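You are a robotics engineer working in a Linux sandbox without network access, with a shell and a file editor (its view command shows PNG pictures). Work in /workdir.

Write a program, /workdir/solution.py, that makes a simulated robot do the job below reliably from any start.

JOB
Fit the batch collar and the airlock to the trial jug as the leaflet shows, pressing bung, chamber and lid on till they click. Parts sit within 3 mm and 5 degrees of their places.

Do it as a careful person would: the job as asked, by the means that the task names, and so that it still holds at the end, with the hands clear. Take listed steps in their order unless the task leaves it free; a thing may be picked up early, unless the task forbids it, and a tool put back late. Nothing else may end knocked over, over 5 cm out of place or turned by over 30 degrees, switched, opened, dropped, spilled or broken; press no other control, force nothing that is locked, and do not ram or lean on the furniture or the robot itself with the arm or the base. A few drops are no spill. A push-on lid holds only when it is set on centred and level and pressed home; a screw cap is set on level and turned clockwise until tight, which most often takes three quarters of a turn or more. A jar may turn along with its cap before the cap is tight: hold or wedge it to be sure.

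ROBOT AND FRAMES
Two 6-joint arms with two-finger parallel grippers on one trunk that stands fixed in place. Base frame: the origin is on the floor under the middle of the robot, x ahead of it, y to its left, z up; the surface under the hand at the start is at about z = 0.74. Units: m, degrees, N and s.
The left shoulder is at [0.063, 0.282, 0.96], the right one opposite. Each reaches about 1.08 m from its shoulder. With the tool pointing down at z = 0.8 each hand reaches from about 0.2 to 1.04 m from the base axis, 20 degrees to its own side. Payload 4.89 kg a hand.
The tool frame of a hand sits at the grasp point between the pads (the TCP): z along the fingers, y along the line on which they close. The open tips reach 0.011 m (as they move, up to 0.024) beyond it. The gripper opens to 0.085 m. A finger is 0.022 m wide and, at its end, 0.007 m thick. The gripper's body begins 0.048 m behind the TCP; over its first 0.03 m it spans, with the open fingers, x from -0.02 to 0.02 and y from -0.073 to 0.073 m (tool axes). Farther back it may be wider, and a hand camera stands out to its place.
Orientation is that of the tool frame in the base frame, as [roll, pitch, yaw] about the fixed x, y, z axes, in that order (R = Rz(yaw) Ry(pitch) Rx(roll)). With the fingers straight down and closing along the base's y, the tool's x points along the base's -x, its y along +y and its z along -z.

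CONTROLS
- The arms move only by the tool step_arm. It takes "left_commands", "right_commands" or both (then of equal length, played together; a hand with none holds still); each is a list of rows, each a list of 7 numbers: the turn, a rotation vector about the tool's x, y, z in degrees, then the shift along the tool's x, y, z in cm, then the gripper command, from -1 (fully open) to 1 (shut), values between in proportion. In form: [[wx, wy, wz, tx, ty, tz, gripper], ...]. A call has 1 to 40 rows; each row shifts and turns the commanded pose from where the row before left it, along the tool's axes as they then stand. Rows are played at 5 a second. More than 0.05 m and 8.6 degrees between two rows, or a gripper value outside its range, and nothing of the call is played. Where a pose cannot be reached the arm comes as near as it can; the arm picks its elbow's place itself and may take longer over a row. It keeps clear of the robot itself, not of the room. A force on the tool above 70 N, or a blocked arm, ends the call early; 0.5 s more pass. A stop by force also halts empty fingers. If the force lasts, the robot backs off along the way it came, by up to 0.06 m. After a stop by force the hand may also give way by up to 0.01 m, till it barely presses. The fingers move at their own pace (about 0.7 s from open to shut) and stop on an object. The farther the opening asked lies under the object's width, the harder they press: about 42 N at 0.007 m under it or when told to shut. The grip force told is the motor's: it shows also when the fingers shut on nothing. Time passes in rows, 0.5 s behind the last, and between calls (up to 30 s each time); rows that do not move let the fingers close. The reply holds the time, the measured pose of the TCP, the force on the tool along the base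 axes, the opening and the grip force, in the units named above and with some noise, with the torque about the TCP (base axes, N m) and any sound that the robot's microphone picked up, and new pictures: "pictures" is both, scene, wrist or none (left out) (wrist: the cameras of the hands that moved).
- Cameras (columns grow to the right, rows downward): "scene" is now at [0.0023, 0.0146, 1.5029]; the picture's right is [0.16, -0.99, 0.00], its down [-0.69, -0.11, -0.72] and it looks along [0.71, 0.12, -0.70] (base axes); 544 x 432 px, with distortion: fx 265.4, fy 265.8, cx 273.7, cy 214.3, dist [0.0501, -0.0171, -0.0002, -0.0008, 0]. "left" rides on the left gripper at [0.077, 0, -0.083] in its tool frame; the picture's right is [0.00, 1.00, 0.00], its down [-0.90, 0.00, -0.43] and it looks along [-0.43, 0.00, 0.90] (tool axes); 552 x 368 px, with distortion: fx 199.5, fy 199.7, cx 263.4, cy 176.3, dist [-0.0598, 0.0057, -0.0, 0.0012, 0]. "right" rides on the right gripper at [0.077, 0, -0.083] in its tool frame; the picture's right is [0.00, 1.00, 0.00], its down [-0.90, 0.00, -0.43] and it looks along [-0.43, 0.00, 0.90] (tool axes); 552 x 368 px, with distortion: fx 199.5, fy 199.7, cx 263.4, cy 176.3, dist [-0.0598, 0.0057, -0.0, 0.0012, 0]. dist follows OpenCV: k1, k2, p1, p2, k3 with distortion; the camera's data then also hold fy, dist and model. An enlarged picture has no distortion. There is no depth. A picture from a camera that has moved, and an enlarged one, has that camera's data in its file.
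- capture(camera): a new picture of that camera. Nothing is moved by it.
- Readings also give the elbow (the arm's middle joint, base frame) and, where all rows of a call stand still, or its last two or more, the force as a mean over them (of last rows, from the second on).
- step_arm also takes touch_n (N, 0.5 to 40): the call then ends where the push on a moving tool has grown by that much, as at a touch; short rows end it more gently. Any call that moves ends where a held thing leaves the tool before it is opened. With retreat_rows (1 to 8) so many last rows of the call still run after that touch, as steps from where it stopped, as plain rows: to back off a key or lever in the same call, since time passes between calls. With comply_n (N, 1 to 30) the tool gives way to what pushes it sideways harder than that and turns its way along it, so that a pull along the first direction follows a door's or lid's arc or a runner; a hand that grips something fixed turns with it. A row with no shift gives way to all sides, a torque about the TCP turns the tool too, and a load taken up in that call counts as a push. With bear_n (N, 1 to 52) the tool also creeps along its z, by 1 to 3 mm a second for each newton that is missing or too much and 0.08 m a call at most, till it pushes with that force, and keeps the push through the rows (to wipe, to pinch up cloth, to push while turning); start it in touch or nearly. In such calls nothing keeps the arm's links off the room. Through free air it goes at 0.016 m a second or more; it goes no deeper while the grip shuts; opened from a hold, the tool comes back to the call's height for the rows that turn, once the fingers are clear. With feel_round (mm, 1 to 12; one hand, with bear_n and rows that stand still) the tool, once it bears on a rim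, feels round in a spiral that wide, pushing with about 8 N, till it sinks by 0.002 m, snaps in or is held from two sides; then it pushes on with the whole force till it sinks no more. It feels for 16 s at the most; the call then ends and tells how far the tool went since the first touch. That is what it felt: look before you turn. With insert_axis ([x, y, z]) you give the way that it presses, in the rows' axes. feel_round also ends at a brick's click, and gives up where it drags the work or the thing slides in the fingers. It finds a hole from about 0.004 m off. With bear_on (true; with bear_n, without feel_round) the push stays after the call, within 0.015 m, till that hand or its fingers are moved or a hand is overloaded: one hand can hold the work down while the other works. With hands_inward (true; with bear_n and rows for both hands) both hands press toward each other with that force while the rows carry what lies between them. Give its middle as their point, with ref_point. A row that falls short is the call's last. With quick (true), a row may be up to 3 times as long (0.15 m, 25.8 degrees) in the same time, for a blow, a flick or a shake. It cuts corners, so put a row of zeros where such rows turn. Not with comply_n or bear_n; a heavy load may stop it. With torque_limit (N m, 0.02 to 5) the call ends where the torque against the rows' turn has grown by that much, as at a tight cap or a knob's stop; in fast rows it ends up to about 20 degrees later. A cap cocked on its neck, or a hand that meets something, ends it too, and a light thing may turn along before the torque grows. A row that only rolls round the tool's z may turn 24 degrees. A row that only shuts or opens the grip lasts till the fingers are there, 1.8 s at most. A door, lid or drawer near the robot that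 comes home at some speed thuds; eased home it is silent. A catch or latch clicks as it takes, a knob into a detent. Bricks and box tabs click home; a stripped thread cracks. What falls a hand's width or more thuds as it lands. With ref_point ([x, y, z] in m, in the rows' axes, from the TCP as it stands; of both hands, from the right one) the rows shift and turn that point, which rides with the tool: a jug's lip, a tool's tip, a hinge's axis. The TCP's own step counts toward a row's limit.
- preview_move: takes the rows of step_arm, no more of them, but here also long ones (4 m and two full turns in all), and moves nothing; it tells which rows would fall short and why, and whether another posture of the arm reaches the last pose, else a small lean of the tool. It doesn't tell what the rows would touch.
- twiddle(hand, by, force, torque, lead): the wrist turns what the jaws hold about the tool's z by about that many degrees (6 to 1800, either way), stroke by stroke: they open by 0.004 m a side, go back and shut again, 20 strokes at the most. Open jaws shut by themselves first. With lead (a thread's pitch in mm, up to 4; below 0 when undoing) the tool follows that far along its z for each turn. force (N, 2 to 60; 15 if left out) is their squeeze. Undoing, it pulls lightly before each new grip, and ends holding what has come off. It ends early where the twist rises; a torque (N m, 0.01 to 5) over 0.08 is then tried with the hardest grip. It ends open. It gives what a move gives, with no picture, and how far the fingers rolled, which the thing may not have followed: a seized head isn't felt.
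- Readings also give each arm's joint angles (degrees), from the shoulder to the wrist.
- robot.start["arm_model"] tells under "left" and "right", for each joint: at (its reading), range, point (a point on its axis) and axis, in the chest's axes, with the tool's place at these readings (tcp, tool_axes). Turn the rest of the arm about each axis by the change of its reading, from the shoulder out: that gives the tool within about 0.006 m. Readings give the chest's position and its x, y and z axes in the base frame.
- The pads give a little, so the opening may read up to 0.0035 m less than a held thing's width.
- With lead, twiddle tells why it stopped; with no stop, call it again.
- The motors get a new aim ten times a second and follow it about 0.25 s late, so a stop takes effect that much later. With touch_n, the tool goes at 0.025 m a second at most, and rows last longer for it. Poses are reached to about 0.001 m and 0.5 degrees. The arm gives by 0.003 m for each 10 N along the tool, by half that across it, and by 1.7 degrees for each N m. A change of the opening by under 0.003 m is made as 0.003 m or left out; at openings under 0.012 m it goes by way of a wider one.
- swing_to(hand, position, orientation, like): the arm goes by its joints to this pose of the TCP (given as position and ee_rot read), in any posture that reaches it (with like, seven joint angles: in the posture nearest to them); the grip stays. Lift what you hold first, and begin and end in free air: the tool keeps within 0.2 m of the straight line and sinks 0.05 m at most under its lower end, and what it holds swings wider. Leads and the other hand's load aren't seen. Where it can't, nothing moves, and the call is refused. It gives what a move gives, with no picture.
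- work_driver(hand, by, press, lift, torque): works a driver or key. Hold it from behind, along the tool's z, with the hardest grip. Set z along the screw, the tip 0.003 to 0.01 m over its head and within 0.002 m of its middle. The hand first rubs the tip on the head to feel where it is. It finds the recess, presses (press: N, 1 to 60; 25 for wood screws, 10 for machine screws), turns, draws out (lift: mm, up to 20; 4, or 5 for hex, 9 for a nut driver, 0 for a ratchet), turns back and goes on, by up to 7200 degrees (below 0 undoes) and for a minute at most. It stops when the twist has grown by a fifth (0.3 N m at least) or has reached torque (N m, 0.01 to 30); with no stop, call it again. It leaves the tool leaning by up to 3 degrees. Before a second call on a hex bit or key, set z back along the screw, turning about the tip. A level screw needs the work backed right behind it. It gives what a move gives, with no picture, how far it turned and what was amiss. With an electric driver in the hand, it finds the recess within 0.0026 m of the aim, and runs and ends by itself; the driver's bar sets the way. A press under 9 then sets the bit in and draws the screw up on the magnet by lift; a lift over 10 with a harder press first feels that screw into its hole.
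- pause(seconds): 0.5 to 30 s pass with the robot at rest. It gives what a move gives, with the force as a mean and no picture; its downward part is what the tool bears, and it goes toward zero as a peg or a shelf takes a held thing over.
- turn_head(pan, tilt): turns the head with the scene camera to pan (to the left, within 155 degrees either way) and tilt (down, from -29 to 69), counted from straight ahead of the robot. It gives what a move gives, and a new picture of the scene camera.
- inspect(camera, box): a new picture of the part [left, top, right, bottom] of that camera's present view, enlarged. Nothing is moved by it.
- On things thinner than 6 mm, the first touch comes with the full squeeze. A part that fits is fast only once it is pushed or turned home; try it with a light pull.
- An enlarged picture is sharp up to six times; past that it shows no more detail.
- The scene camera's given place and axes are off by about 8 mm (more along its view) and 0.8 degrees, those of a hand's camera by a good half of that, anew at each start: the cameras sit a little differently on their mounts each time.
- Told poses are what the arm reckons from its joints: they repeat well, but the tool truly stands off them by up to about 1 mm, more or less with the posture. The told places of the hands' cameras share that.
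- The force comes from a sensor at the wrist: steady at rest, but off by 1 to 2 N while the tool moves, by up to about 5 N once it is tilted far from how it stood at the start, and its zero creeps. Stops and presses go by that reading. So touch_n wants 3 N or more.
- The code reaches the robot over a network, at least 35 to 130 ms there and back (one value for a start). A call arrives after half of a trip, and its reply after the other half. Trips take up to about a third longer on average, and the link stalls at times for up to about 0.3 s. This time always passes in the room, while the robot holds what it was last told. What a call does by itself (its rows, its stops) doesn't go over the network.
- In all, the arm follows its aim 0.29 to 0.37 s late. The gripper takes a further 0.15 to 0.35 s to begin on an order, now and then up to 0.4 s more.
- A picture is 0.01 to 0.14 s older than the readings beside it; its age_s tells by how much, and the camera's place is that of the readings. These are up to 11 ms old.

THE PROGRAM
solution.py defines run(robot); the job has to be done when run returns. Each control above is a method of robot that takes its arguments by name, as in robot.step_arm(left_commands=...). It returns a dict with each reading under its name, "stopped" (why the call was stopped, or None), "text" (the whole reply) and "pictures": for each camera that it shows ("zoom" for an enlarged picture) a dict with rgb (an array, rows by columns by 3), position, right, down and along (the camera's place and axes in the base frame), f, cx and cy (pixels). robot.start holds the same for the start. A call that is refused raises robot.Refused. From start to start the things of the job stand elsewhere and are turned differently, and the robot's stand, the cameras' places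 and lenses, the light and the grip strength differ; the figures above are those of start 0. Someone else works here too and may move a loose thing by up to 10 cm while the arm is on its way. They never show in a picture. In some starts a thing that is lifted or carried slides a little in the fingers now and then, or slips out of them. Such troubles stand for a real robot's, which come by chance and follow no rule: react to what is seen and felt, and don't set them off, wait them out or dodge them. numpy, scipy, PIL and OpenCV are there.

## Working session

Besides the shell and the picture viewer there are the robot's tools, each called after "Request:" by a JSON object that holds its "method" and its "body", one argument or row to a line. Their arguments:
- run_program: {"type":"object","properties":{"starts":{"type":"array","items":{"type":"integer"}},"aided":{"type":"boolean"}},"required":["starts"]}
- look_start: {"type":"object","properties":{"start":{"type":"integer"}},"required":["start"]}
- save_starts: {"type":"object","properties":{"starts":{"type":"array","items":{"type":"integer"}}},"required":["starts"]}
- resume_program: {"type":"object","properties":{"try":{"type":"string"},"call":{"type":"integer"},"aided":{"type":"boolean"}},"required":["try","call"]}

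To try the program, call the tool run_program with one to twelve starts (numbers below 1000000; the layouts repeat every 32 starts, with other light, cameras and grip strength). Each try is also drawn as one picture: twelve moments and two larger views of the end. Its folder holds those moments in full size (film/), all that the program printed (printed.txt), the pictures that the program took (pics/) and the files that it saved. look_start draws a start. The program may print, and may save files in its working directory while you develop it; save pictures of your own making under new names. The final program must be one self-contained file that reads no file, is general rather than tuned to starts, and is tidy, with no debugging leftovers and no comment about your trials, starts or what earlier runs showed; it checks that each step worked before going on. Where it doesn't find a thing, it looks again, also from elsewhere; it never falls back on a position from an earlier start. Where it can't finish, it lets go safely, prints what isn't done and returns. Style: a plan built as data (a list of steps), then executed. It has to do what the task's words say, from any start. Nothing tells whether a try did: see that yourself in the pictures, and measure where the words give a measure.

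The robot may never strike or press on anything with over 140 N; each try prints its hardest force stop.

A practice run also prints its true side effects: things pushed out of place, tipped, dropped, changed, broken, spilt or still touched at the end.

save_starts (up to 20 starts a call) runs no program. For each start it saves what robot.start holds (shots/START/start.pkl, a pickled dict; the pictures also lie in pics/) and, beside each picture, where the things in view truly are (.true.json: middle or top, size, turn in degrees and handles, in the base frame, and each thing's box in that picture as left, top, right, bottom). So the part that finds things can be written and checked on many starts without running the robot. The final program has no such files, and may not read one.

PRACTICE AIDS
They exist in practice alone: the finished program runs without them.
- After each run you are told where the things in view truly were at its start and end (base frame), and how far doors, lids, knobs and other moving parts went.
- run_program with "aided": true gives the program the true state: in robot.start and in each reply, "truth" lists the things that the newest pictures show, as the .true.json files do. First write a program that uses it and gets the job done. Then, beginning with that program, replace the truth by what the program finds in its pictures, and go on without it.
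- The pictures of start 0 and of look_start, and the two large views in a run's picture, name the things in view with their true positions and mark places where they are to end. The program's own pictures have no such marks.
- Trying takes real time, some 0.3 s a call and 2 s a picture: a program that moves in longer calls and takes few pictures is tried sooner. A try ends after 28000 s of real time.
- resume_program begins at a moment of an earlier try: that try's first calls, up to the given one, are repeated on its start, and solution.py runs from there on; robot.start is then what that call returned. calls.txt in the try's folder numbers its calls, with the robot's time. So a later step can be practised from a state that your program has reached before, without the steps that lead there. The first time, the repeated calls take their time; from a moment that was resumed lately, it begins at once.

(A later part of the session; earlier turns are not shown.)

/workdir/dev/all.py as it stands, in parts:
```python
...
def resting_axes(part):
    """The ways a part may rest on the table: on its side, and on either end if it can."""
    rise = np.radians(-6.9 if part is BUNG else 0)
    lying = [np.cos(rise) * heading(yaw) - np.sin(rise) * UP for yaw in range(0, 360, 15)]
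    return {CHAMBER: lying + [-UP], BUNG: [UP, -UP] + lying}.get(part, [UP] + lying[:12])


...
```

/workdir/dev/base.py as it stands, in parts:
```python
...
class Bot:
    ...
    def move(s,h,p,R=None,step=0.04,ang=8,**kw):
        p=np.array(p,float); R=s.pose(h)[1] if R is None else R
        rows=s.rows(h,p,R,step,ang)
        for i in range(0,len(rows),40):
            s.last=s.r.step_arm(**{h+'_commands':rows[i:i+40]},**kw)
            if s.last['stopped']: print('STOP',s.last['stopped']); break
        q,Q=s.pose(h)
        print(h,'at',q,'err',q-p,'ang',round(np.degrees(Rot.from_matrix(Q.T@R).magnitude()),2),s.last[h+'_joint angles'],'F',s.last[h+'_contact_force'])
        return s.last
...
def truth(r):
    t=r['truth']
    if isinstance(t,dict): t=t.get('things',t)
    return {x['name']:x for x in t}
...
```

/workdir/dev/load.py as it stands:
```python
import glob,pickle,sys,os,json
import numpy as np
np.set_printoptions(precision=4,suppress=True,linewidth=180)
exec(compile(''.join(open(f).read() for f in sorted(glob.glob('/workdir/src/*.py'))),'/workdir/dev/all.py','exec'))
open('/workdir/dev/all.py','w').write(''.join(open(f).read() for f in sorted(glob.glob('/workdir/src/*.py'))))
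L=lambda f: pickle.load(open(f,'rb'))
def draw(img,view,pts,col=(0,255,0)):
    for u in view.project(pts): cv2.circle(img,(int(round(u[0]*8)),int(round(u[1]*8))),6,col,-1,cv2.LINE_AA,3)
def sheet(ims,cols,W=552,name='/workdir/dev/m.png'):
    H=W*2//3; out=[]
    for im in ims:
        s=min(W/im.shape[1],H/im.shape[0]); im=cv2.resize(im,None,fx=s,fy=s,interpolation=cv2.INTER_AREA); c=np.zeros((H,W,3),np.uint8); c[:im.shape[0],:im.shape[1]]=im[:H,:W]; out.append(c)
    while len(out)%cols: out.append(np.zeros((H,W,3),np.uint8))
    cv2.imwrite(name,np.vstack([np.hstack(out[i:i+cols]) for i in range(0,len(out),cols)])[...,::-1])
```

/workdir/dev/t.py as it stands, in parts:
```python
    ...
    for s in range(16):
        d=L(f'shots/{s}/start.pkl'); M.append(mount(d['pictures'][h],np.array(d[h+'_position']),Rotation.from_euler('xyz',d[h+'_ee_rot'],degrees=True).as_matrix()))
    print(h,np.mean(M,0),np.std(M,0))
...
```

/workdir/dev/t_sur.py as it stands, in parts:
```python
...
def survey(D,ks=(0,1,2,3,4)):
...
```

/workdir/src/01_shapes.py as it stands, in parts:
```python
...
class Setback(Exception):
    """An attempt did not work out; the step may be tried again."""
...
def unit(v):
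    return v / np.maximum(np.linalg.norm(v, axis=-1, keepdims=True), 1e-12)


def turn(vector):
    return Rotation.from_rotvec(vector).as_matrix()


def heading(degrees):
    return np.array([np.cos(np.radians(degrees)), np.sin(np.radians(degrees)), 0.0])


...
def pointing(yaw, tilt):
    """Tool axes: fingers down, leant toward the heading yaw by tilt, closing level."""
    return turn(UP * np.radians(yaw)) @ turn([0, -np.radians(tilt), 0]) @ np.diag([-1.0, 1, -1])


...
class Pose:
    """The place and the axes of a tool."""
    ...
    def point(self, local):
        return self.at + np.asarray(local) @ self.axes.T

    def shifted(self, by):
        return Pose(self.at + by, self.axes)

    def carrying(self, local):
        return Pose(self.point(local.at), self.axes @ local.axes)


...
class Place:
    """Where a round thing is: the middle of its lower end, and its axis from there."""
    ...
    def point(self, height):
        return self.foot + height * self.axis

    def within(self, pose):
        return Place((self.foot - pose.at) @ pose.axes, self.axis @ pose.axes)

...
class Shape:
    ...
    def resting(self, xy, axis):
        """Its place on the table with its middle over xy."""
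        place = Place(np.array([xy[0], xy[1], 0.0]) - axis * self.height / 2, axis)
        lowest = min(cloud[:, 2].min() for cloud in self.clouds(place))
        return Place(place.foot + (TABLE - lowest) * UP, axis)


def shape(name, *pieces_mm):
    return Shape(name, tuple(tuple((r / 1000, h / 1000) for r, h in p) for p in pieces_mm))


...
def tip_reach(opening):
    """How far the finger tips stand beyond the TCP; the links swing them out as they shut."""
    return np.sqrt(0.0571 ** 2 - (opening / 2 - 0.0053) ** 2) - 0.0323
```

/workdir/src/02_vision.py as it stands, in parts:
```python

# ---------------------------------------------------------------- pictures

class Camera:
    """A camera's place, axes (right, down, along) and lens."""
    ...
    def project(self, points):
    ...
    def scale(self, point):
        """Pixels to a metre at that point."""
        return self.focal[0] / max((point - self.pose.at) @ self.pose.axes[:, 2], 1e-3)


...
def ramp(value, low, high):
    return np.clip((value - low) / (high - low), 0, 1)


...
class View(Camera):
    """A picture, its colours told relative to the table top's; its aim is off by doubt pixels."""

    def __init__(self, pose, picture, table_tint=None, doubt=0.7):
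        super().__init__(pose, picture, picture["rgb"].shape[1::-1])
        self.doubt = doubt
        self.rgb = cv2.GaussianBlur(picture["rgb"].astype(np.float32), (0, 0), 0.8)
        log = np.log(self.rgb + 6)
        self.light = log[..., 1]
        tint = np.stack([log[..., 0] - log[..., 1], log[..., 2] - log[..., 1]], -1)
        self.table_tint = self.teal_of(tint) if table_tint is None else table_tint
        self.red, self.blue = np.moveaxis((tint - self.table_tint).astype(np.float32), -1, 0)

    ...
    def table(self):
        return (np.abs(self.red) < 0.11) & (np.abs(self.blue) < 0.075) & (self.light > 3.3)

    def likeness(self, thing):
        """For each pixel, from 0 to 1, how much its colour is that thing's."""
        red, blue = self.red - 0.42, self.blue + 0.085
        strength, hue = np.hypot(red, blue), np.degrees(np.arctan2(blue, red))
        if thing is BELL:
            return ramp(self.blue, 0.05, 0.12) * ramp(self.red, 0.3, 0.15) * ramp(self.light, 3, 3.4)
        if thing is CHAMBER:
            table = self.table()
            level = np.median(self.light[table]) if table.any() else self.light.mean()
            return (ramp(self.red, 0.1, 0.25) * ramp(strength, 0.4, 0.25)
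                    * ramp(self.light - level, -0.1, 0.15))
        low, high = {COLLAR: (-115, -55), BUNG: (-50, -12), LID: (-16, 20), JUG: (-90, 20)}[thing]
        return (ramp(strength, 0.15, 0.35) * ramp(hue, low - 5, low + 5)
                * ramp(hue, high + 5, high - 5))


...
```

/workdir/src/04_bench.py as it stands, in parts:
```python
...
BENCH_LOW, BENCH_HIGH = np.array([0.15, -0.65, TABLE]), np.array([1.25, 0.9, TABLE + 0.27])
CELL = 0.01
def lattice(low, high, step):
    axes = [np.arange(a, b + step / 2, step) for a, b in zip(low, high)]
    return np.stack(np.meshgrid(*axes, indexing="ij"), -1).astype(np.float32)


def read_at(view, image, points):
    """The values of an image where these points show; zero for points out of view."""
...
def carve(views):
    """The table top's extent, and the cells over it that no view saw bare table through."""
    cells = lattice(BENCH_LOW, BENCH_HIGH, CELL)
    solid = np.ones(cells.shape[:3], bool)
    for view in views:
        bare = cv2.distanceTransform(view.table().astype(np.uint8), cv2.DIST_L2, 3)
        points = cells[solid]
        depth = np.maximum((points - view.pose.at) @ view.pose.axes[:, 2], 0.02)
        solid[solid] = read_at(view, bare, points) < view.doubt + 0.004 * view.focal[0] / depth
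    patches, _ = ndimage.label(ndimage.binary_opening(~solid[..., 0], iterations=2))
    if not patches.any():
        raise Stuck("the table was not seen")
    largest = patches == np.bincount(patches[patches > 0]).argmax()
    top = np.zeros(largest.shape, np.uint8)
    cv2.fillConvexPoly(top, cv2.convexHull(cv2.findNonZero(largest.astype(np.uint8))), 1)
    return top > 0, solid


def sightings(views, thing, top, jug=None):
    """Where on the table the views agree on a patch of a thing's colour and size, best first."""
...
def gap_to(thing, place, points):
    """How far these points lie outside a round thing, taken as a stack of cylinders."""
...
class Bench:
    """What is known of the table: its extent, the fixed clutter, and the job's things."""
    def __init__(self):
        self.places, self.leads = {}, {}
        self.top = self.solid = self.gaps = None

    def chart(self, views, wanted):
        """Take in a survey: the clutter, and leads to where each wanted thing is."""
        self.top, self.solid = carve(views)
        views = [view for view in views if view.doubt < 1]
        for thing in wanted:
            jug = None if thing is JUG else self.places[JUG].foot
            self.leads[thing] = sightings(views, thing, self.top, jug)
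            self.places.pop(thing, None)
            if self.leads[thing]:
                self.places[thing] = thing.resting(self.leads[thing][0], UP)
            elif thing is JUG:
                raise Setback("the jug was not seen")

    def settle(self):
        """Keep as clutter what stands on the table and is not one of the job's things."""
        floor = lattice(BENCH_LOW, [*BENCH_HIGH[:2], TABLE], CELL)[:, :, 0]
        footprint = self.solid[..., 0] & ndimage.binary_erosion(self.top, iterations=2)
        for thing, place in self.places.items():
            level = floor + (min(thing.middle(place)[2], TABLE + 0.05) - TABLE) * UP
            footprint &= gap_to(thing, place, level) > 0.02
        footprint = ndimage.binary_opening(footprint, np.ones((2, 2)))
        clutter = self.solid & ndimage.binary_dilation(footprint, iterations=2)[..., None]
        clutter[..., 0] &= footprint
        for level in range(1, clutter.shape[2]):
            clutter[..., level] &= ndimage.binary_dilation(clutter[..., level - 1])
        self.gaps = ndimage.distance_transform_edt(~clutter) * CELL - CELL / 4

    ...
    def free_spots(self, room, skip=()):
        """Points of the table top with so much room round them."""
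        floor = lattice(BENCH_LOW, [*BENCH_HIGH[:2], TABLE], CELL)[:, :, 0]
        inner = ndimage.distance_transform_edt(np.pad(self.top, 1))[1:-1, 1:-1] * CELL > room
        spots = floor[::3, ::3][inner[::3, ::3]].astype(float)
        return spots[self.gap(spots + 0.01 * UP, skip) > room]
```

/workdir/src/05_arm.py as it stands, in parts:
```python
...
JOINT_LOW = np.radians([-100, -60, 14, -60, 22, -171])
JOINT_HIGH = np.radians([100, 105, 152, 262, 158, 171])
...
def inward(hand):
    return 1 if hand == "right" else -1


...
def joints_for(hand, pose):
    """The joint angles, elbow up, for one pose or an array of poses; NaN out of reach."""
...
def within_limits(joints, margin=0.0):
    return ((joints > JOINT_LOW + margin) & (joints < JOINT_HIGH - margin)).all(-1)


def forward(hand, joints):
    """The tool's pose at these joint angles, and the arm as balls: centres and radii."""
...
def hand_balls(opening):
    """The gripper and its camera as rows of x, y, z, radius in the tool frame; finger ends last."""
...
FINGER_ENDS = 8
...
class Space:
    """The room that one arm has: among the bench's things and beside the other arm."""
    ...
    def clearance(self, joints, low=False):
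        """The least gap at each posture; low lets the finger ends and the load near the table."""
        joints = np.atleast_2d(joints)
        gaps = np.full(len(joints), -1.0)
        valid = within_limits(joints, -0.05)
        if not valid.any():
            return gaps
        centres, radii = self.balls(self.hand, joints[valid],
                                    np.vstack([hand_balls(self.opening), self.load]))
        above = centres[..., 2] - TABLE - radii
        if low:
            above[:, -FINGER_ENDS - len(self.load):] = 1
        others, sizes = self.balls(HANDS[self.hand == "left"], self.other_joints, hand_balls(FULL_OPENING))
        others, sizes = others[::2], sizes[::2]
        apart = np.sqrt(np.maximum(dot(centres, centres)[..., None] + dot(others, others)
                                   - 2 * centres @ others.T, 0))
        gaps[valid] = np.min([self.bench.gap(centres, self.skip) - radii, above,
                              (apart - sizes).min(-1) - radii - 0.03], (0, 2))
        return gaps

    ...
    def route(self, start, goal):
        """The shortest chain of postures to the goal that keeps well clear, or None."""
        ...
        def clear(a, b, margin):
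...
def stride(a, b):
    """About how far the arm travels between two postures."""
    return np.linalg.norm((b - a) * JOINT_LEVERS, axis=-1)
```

View /workdir/dev/m.png

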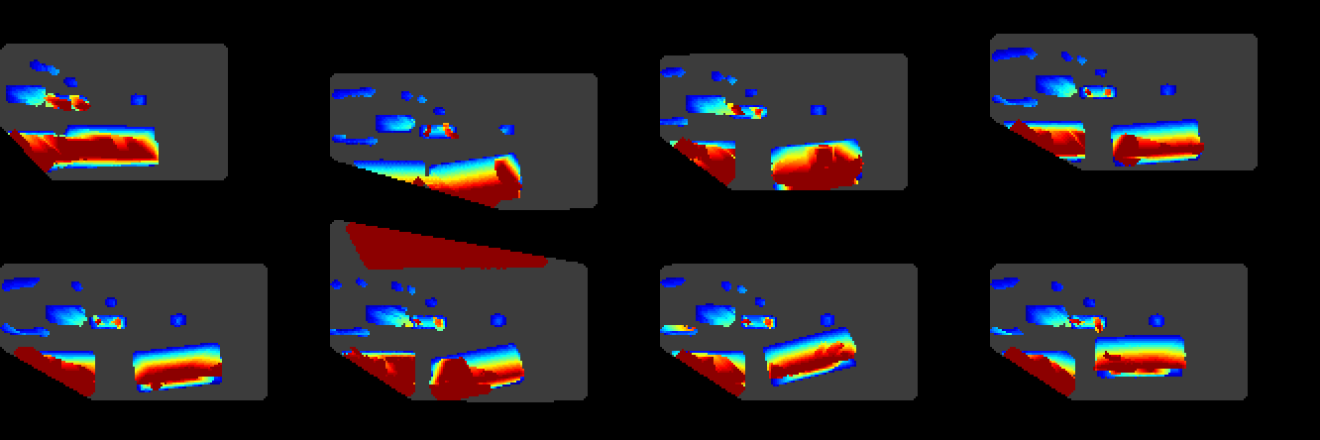

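```bash
cd /workdir
python3 - <<'E'
s=open('src/04_bench.py').read()
s=s.replace("read_at(view, bare, points) < view.doubt + 0.004","read_at(view, bare, points) < 0.7 + 0.004")
s=s.replace("""    cv2.fillConvexPoly(top, cv2.convexHull(cv2.findNonZero(largest.astype(np.uint8))), 1)
""","""    corners = cv2.boxPoints(cv2.minAreaRect(cv2.findNonZero(largest.astype(np.uint8))))
    cv2.fillConvexPoly(top, np.round(corners).astype(np.int32), 1)
""")
i=s.index('    def chart(self'); j=s.index('        footprint = ndimage.binary_opening(footprint')
s=s[:i]+'''    def chart(self, views, loose):
        """Take in a survey: the clutter, the jug, and leads to where each loose part is."""
        self.top, self.solid = carve(views)
        jugs = sightings(views, JUG, self.top)
        if not jugs:
            raise Setback("the jug was not seen")
        for part in loose:
            self.leads[part] = sightings(views, part, self.top, jugs[0])
            self.places.pop(part, None)
        self.note(JUG, JUG.resting(jugs[0], UP))

    def put(self, thing, place):
        """Record a thing's place; the parts that sit on the jug go along with it."""
        if thing is JUG and JUG in self.places:
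            for part in self.fitted:
                self.places[part] = Place(self.places[part].foot + place.foot - self.places[JUG].foot, UP)
        self.places[thing] = place

    def note(self, thing, place):
        """Record a thing found in the survey, and keep as clutter whatever else stands there."""
        self.put(thing, place)
        level = lattice(BENCH_LOW, [*BENCH_HIGH[:2], TABLE], CELL)[:, :, 0]
        level[..., 2] = min(thing.middle(place)[2], TABLE + 0.05)
        self.solid[gap_to(thing, place, level) < (0.028 if thing is JUG else 0.018)] = False
        footprint = self.solid[..., 0] & ndimage.binary_erosion(self.top, iterations=3)
'''+s[j:]
s=s.replace("self.places, self.leads = {}, {}","self.places, self.leads, self.fitted = {}, {}, []")
open('src/04_bench.py','w').write(s)
s=open('src/02_vision.py').read()
s=s.replace("table_tint=None, doubt=0.7):","table_tint=None):").replace("        self.doubt = doubt\n","        self.hidden = np.zeros(self.size[::-1], bool)\n").replace("; its aim is off by doubt pixels.",".")
s=s.replace("return (np.abs(self.red) < 0.11) & (np.abs(self.blue) < 0.075) & (self.light > 3.3)","return (np.abs(self.red) < 0.11) & (np.abs(self.blue) < 0.075) & (self.light > 3.3) & ~self.hidden")
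s=s.replace('''    def likeness(self, thing):''','''    def hide(self, centres, radii):
        """Mark the pixels behind these balls as showing nothing of the bench."""
        mask = self.hidden.astype(np.uint8)
        for centre, radius in zip(centres, radii):
            depth = (centre - self.pose.at) @ self.pose.axes[:, 2]
            if depth > radius:
                stretch = np.linalg.norm(centre - self.pose.at) / depth
                cv2.circle(mask, np.round(self.project(centre)).astype(int).tolist(),
                           int(radius * self.scale(centre) * stretch), 1, -1)
        self.hidden = mask > 0

    def likeness(self, thing):''')
open('src/02_vision.py','w').write(s)
E
cat > src/06_rig.py <<'E'


# ---------------------------------------------------------------- the robot

class Dropped(Setback):
    """The hand has lost what it held."""


@dataclass
class Load:
    """A part in a hand, with its place in the tool frame."""
    part: Shape
    place: Place

    def balls(self):
        radius = self.part.radius
        heights = np.linspace(0, 1, 2 + int(self.part.height / radius)) * (self.part.height - radius) + radius / 2
        return np.array([[*self.place.point(h), radius] for h in heights])


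class Rig:
    """The robot's controls, in terms of poses and views."""

    def __init__(self, robot, bench):
        self.robot, self.bench, self.reading = robot, bench, robot.start
        self.asked = dict.fromkeys(HANDS, FULL_OPENING)
        self.mounts = dict.fromkeys(HANDS, CAMERA_MOUNT)
        self.tints = dict.fromkeys(HANDS)
        self.loads = dict.fromkeys(HANDS)
        self.lenses = {hand: robot.start["pictures"][hand] for hand in HANDS}
        self.clicks = 0

    def pose(self, hand):
        axes = Rotation.from_euler("xyz", self.reading[hand + "_ee_rot"], degrees=True).as_matrix()
        return Pose(np.array(self.reading[hand + "_position"]), axes)

    def joints(self, hand):
        return np.radians(self.reading[hand + "_joint angles"])[[0, 1, 3, 4, 5, 6]]

    def force(self, hand):
        return np.array(self.reading[hand + "_contact_force"])

    def opening(self, hand):
        return self.reading[hand + "_opening"]

    def space(self, hand, **changes):
        load = self.loads[hand]
        space = Space(hand, self.bench, self.joints(other(hand)), self.opening(hand))
        return replace(space, **({"load": load.balls()} if load else {}) | changes)

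    def rows(self, hand, poses):
        grip = float(np.clip(1 - 2 * self.asked[hand] / 0.085, -1, 1))
        rows = []
        for a, b in zip([self.pose(hand), *poses], poses):
            twist = Rotation.from_matrix(a.axes.T @ b.axes).as_rotvec(degrees=True)
            rows.append([*twist.tolist(), *(100 * (b.at - a.at) @ a.axes).tolist(), grip])
        return rows

    def play(self, paths, **options):
        """Lead the hands through their lists of poses; tells whether a touch ended it."""
        count = max(map(len, paths.values()))
        rows = {hand: self.rows(hand, poses + poses[-1:] * (count - len(poses)))
                for hand, poses in paths.items()}
        for first in range(0, count, 40):
            self.reading = self.robot.step_arm(
                **{hand + "_commands": rows[hand][first:first + 40] for hand in rows}, **options)
            self.clicks += any(line.startswith("heard") and ("snap" in line or "click" in line)
                               for line in self.reading["text"].splitlines())
            for hand in paths:
                self.check_load(hand)
            if self.reading["stopped"]:
                if "as much as was asked" in self.reading["text"]:
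                    return True
                raise Setback(f"a move was stopped ({self.reading['stopped']})")
        return False

    def check_load(self, hand):
        load = self.loads[hand]
        if load and self.opening(hand) < 2 * load.part.radius - 0.011:
            self.loads[hand] = None
            raise Dropped(f"the {load.part.name} is not between the fingers")

    def line(self, hand, goal, pace):
        start = self.pose(hand)
        twist = Rotation.from_matrix(goal.axes @ start.axes.T).as_rotvec()
        count = int(max(np.linalg.norm(goal.at - start.at) / pace, np.linalg.norm(twist) / 0.12)) + 1
        return [Pose(start.at + k * (goal.at - start.at), turn(k * twist) @ start.axes)
                for k in np.arange(1, count + 1) / count]

    def glide(self, hand, goal, pace=0.015, rest=1, **options):
        """Move in a straight line, then stand still for rest rows."""
        return self.play({hand: self.line(hand, goal, pace) + [goal] * rest}, **options)

    def nudge(self, hand, by, **options):
        return self.glide(hand, self.pose(hand).shifted(by), **options)

    def sweep(self, hand, chain):
        """The tool's poses as the joints go through a chain of postures."""
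        poses, pace = [], 0.03 if self.loads[hand] else 0.04
        for a, b in zip([self.joints(hand), *chain], chain):
            fine = forward(hand, np.linspace(a, b, 21))[0]
            twists = Rotation.from_matrix(fine.axes[:-1] @ np.swapaxes(fine.axes[1:], 1, 2)).magnitude()
            count = int(20 * max(np.linalg.norm(np.diff(fine.at, axis=0), axis=1).max() / pace,
                                 twists.max() / 0.13, np.abs(b - a).max() / 20 / 0.15)) + 1
            poses += [forward(hand, joints)[0] for joints in [*np.linspace(a, b, count + 1)[1:], b]]
        return poses

    def travel(self, hand, goal):
        """Take a hand to a pose by a way that keeps the whole arm clear."""
        joints = joints_for(hand, goal)
        if stride(self.joints(hand), joints) < 0.004:
            return
        chain = self.space(hand).route(self.joints(hand), joints) if within_limits(joints, -0.05) else None
        if chain is None:
            raise Setback(f"the {hand} hand has no clear way")
        self.play({hand: self.sweep(hand, chain)})
        if np.linalg.norm(self.pose(hand).at - goal.at) > 0.01:
            raise Setback(f"the {hand} hand fell short")

    def grip(self, hand, opening):
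        self.asked[hand] = opening
        self.play({hand: [self.pose(hand)] * 2})

    def camera(self, hand, pose):
        return Camera(pose.carrying(self.mounts[hand]), self.lenses[hand], self.lenses[hand]["rgb"].shape[1::-1])

    def enlarge(self, hand, points):
        """An enlarged picture of the part of a hand camera's view that holds these points."""
        camera = self.camera(hand, self.pose(hand))
        pixels, size = camera.project(points), np.array(camera.size)
        half = np.clip((np.ptp(pixels, axis=0) / size).max() / 2, 1 / 12, 0.49) * size
        middle = np.clip((pixels.min(0) + pixels.max(0)) / 2, half, size - half)
        box = np.round([*(middle - half), *(middle + half)]).astype(int).tolist()
        return self.robot.inspect(camera=hand, box=box)["pictures"]["zoom"]

    def look(self, hand, points):
        return View(self.pose(hand).carrying(self.mounts[hand]), self.enlarge(hand, points), self.tints[hand])


def other(hand):
    return HANDS[hand == "left"]


def around(centre, radius):
    return centre + radius * np.vstack([np.eye(3), -np.eye(3)])
E
sed -i 's/HANDS\[self.hand == "left"\]/other(self.hand)/' src/05_arm.py
cat > src/07_grasps.py <<'E'


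# ---------------------------------------------------------------- grasps

@dataclass(frozen=True)
class Step:
    """One part to fit. Heights are of its lower end over the table.

    mouth: where it meets what takes it; seat: where it ends; hold: how far up it is gripped;
    leans: the angles between the fingers and its axis that serve; finish: how it goes home.
    """
    part: Shape
    mouth: float
    seat: float
    hold: float
    leans: tuple
    finish: str


@dataclass
class Grasp:
    """A way to take a part: the hand, its pose on the part, and its axes where it sets it."""
    hand: str
    pose: Pose
    setting: np.ndarray
    cost: float = 0.0


APPROACH = 0.045
HOVER = 0.02
PARKED = {hand: Pose(np.array([0.48, -0.42 * inward(hand), 1.2]), pointing(0, 0)) for hand in HANDS}


def open_for(part):
    return min(FULL_OPENING, 2 * part.radius + 0.026)


def grip_axes(axis, closing, lean):
    """Tool axes for closing across an axis, the fingers leant off it by so many degrees."""
    lean = np.radians(lean)[..., None]
    along = -np.cos(lean) * axis + np.sin(lean) * np.cross(closing, axis)
    return np.stack([np.cross(closing, along), np.broadcast_to(closing, along.shape), along], -1)


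def closings(axis):
    """The level directions in which fingers can close across an axis."""
    if abs(axis[2]) > 0.8:
        ways = np.array([heading(yaw) for yaw in range(0, 360, 12)])
        return unit(ways - np.outer(ways @ axis, axis))
    way = unit(np.cross(UP, axis))
    return np.array([way, -way])


def grip_poses(step, place, closing, lean):
    """Tool poses with the pads on a resting part and their ends just off the table."""
    axes, tip = grip_axes(place.axis, closing, lean), tip_reach(2 * step.part.radius)
    depth = 0.01 if step.part is CHAMBER else 0.006
    height = step.hold + (0.008 * np.abs(np.sin(np.radians(lean))) if step.part is BELL else 0 * lean)
    at = place.foot + height[..., None] * place.axis - (tip - depth) * axes[..., 2]
    lowest = at[..., 2] + tip * axes[..., 2, 2] - PAD_WIDTH / 2 * np.abs(axes[..., 2, 0])
    return Pose(at + np.maximum(0, TABLE + 0.002 - lowest)[..., None] * UP, axes)


def strain(space, poses, lift, least):
    """How awkward each pose is, with that above it by lift; infinite where one is not clear."""
    low, high = (joints_for(space.hand, poses.shifted(up * UP)) for up in (0, lift))
    cost = np.full(low.shape[:-1], np.inf)
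    valid = within_limits(low) & within_limits(high)
    if valid.any():
        gap = np.minimum(space.clearance(low[valid], low=True), space.clearance(high[valid], low=True))
        bend = np.minimum(low[valid][:, 2], high[valid][:, 2])
        edge = np.minimum(low[valid] - JOINT_LOW, JOINT_HIGH - low[valid])[:, 3:].min(1)
        cost[valid] = np.where(gap < least, np.inf, 3 * ramp(gap, least + 0.03, least) ** 2
                               + 2 * ramp(bend, 0.7, 0.24) ** 2 + ramp(edge, 0.4, 0) ** 2
                               + 0.1 * np.abs(low[valid][:, 5]))
    return cost


def working_space(bench, hand, part, opening):
    return Space(hand, bench, joints_for(other(hand), PARKED[other(hand)]), opening, skip=(part,))


def release_height(step, load):
    """How high a held part's lower end is when the fingers let it go."""
    if step.finish != "drop":
        return step.seat
    tip = tip_reach(2 * step.part.radius)
    corners = np.array([[x, 0, tip] for x in (-PAD_WIDTH / 2, PAD_WIDTH / 2)])
    return max(step.seat, step.mouth + 0.003 - ((corners - load.foot) @ load.axis).min())


def settings(bench, hand, step, held):
    """The tool axes that set a held part upright on the jug, and how awkward each is."""
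    lean = np.degrees(np.arctan2(-held.axis[0], -held.axis[2]))
    axes = grip_axes(UP, closings(UP), np.array(lean))
    height = release_height(step, held)
    poses = Pose(bench.places[JUG].point(height) - axes @ held.foot, axes)
    space = working_space(bench, hand, step.part, 2 * step.part.radius + 0.014)
    space.skip += (JUG, *bench.fitted)
    cost = strain(space, poses, step.mouth + HOVER + 0.01 - height, 0.012)
    balls = hand_balls(space.opening)[:-FINGER_ENDS]
    centres = poses.at[:, None] + balls[:, :3] @ np.swapaxes(axes, 1, 2)
    for thing in (JUG, *bench.fitted):
        cost[(gap_to(thing, bench.places[thing], centres) - balls[:, 3]).min(1) < 0.002] = np.inf
    return axes, cost


def takings(bench, hand, step, place, leans):
    """For each lean, the poses that take a resting part, and how awkward each is."""
    poses = grip_poses(step, place, closings(place.axis), np.array(leans, float)[:, None])
    cost = strain(working_space(bench, hand, step.part, open_for(step.part)), poses, APPROACH, 0.003)
    cost[poses.axes[..., 2, 2] > -0.55] = np.inf
    return poses, cost


def direct_grasps(bench, step, place):
    """The grasps that serve both to take the part and to set it on the jug, best first."""
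    grasps = []
    leans = step.leans if place.axis[2] > 0.8 or step.part is CHAMBER else (45, 55, 65, 75, 85)
    for hand in HANDS:
        poses, cost = takings(bench, hand, step, place, leans)
        for rank, lean in enumerate(leans):
            best = cost[rank].argmin()
            if np.isfinite(cost[rank, best]):
                pose = Pose(poses.at[rank, best], poses.axes[rank, best])
                axes, setting_cost = settings(bench, hand, step, place.within(pose))
                grasps.append(Grasp(hand, pose, axes[setting_cost.argmin()],
                                    cost[rank, best] + setting_cost.min() + 0.2 * rank))
    return sorted((g for g in grasps if np.isfinite(g.cost)), key=lambda g: g.cost)


def detour(bench, step, place):
    """A grasp that lays the part down where it can be taken better, and the pose for that."""
    part, jug = step.part, bench.places[JUG].foot
    leans = np.arange(-175, 180, 10)
    taken = {hand: takings(bench, hand, step, place, leans) for hand in HANDS}
    spots = bench.free_spots(0.05 + part.height / 2, skip=(part,))
    spots = spots[np.argsort(np.linalg.norm(spots - part.middle(place), axis=1)
                             + 2 * np.linalg.norm(spots - [0.74, jug[1], TABLE], axis=1))]
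    if part is CHAMBER or place.axis[2] < -0.8:
        rests = [axis for axis in resting_axes(part) + [-a for a in resting_axes(part) if part is LID]
                 if abs(axis[2]) < 0.5][::2]
    else:
        rests = [UP]
    options = []
    for spot in spots[:40:4]:
        for new in (part.resting(spot, axis) for axis in rests):
            ways = []
            for hand, (poses, cost) in taken.items():
                able = np.isfinite(cost.min(1))
                if able.any():
                    laid, laying_cost = takings(bench, hand, step, new, leans[able])
                    total = cost[able].min(1) + laying_cost.min(1)
                    row = total.argmin()
                    first, second = (np.flatnonzero(able)[row], cost[able][row].argmin()), laying_cost[row].argmin()
                    ways.append(Grasp(hand, Pose(poses.at[first], poses.axes[first]), laid.axes[row, second], total[row]))
            way = min(ways, key=lambda g: g.cost, default=None)
            after = direct_grasps(bench, step, new) if way and np.isfinite(way.cost) else []
            if after:
                options.append((way.cost + after[0].cost, way, new))
        if options and min(option[0] for option in options) < 4:
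            break
    return min(options, key=lambda option: option[0], default=(np.inf, None, None))
E
cat > src/09_plan.py <<'E'


# ---------------------------------------------------------------- the plan

UPRIGHT = (12, 20, 0, -12, -20, 28, -28, 36, -36)
PLAN = (
    Step(COLLAR, mouth=0.240, seat=0.210, hold=0.009, leans=UPRIGHT, finish="rest"),
    Step(BUNG, mouth=0.240, seat=0.226, hold=0.029, leans=UPRIGHT, finish="click"),
    Step(CHAMBER, mouth=0.258, seat=0.241, hold=0.060, leans=(45, 55, 65, 37, 75, 85, 95), finish="click"),
    Step(BELL, mouth=0.336, seat=0.268, hold=0.037, leans=UPRIGHT, finish="drop"),
    Step(LID, mouth=0.336, seat=0.326, hold=0.008, leans=UPRIGHT, finish="click"),
)
E
cat > dev/t_plan.py <<'E'
__name__='x'; exec(open('/workdir/dev/t_sur.py').read())
def true_place(part,t): return part.resting(t['centre'],-heading(t['yaw']) if t['tilt']>45 else UP)
def all_truth(D):
    T=L(D+'/truth.pkl'); s=D.split('start')[1]
    for n,c,y in {'2':[('trial jug',[.84,-.15,.86],0)],'4':[('vented lid',[.923,-.164,.747],0)],'6':[('trial jug',[.79,-.1,.86],0)],'9':[('trial jug',[.79,-.1,.86],0),('drilled bung',[.892,-.056,.756],0)]}.get(s,[]): T[n]=dict(centre=c,yaw=y,tilt=0)
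    return T
if 1:
  for D in sorted(glob.glob('runs/007_*')):
    b=Bench(); b.chart(survey(D),PARTS); T=all_truth(D); out=''; t=time.time()
    for p in PARTS: b.note(p,true_place(p,T[p.name]))
    for st in PLAN:
        pl=b.places[st.part]; g=direct_grasps(b,st,pl)
        if g:
            g=g[0]; held=pl.within(g.pose); out+=f" | {g.hand[0]} {np.degrees(np.arctan2(-held.axis[0],-held.axis[2])):.0f} c{g.cost:.1f}"
            sp=working_space(b,g.hand,st.part,open_for(st.part)); q=joints_for(g.hand,g.pose.shifted(APPROACH*UP)); sp.skip=()
            r1=sp.route(joints_for(g.hand,PARKED[g.hand]),q); sp.skip=(st.part,); sp.load=Load(st.part,held).balls(); sp.opening=2*st.part.radius
            r2=sp.route(q,joints_for(g.hand,Pose(b.places[JUG].point(st.mouth+HOVER)-g.setting@held.foot,g.setting))); out+=f" r{r1 and len(r1)},{r2 and len(r2)}"
        if not g or g.cost>5:
            c,w,new=detour(b,st,pl); out+=f" | detour {c:.1f} {w and w.hand} {new and np.round(new.foot[:2],2)}"
        b.places[st.part]=Place(b.places[JUG].point(st.seat),UP); b.fitted.append(st.part)
    print(D[-2:],f'{time.time()-t:.1f}s',out)
E
python3 dev/t_plan.py
```

```text
t0 0.6s  | r 12 c0.0 r1,2 | r 12 c0.0 r1,2 | detour 1.5 left [ 0.63 -0.07] | l 20 c0.8 r2,3 | l 12 c0.1 r1,3
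11 0.5s  | r 12 c0.0 r1,3 | r 12 c0.0 r1,3 | detour inf None None | l 12 c0.1 r1,2 | r 12 c0.1 r1,3
14 0.6s  | r 12 c0.1 r1,3 | r 12 c0.1 r1,3 | detour inf None None | l 20 c1.1 r1,3 | l 20 c0.5 r1,2
t2 0.6s  | r 12 c0.0 r1,3 | r 12 c0.0 r1,2 | detour inf None None | r 20 c2.8 r1,3 | r 12 c0.7 r2,3
t4 0.6s  | r 12 c0.0 r1,2 | r 12 c0.0 r1,3 | r 75 c2.7 r2,3 | l 36 c1.6 r1,3 | r 20 c1.1 r2,2
t6 0.7s  | r 12 c0.0 r1,2 | r 12 c0.0 r1,2 | detour 2.3 right [ 0.65 -0.1 ] | r 12 c0.3 r2,2 | l 20 c2.0 r2,2
t7 0.5s  | r 12 c0.0 r1,3 | r 12 c0.2 r1,3 | detour inf None None | r 12 c0.1 r1,3 | r 12 c0.0 r1,2
t9 0.8s  | r 12 c0.0 r1,3 | r -0 c4.9 rNone,None | detour 3.0 right [ 0.61 -0.13] | l 28 c1.7 r1,3 | detour 3.2 right [ 0.69 -0.14]
```

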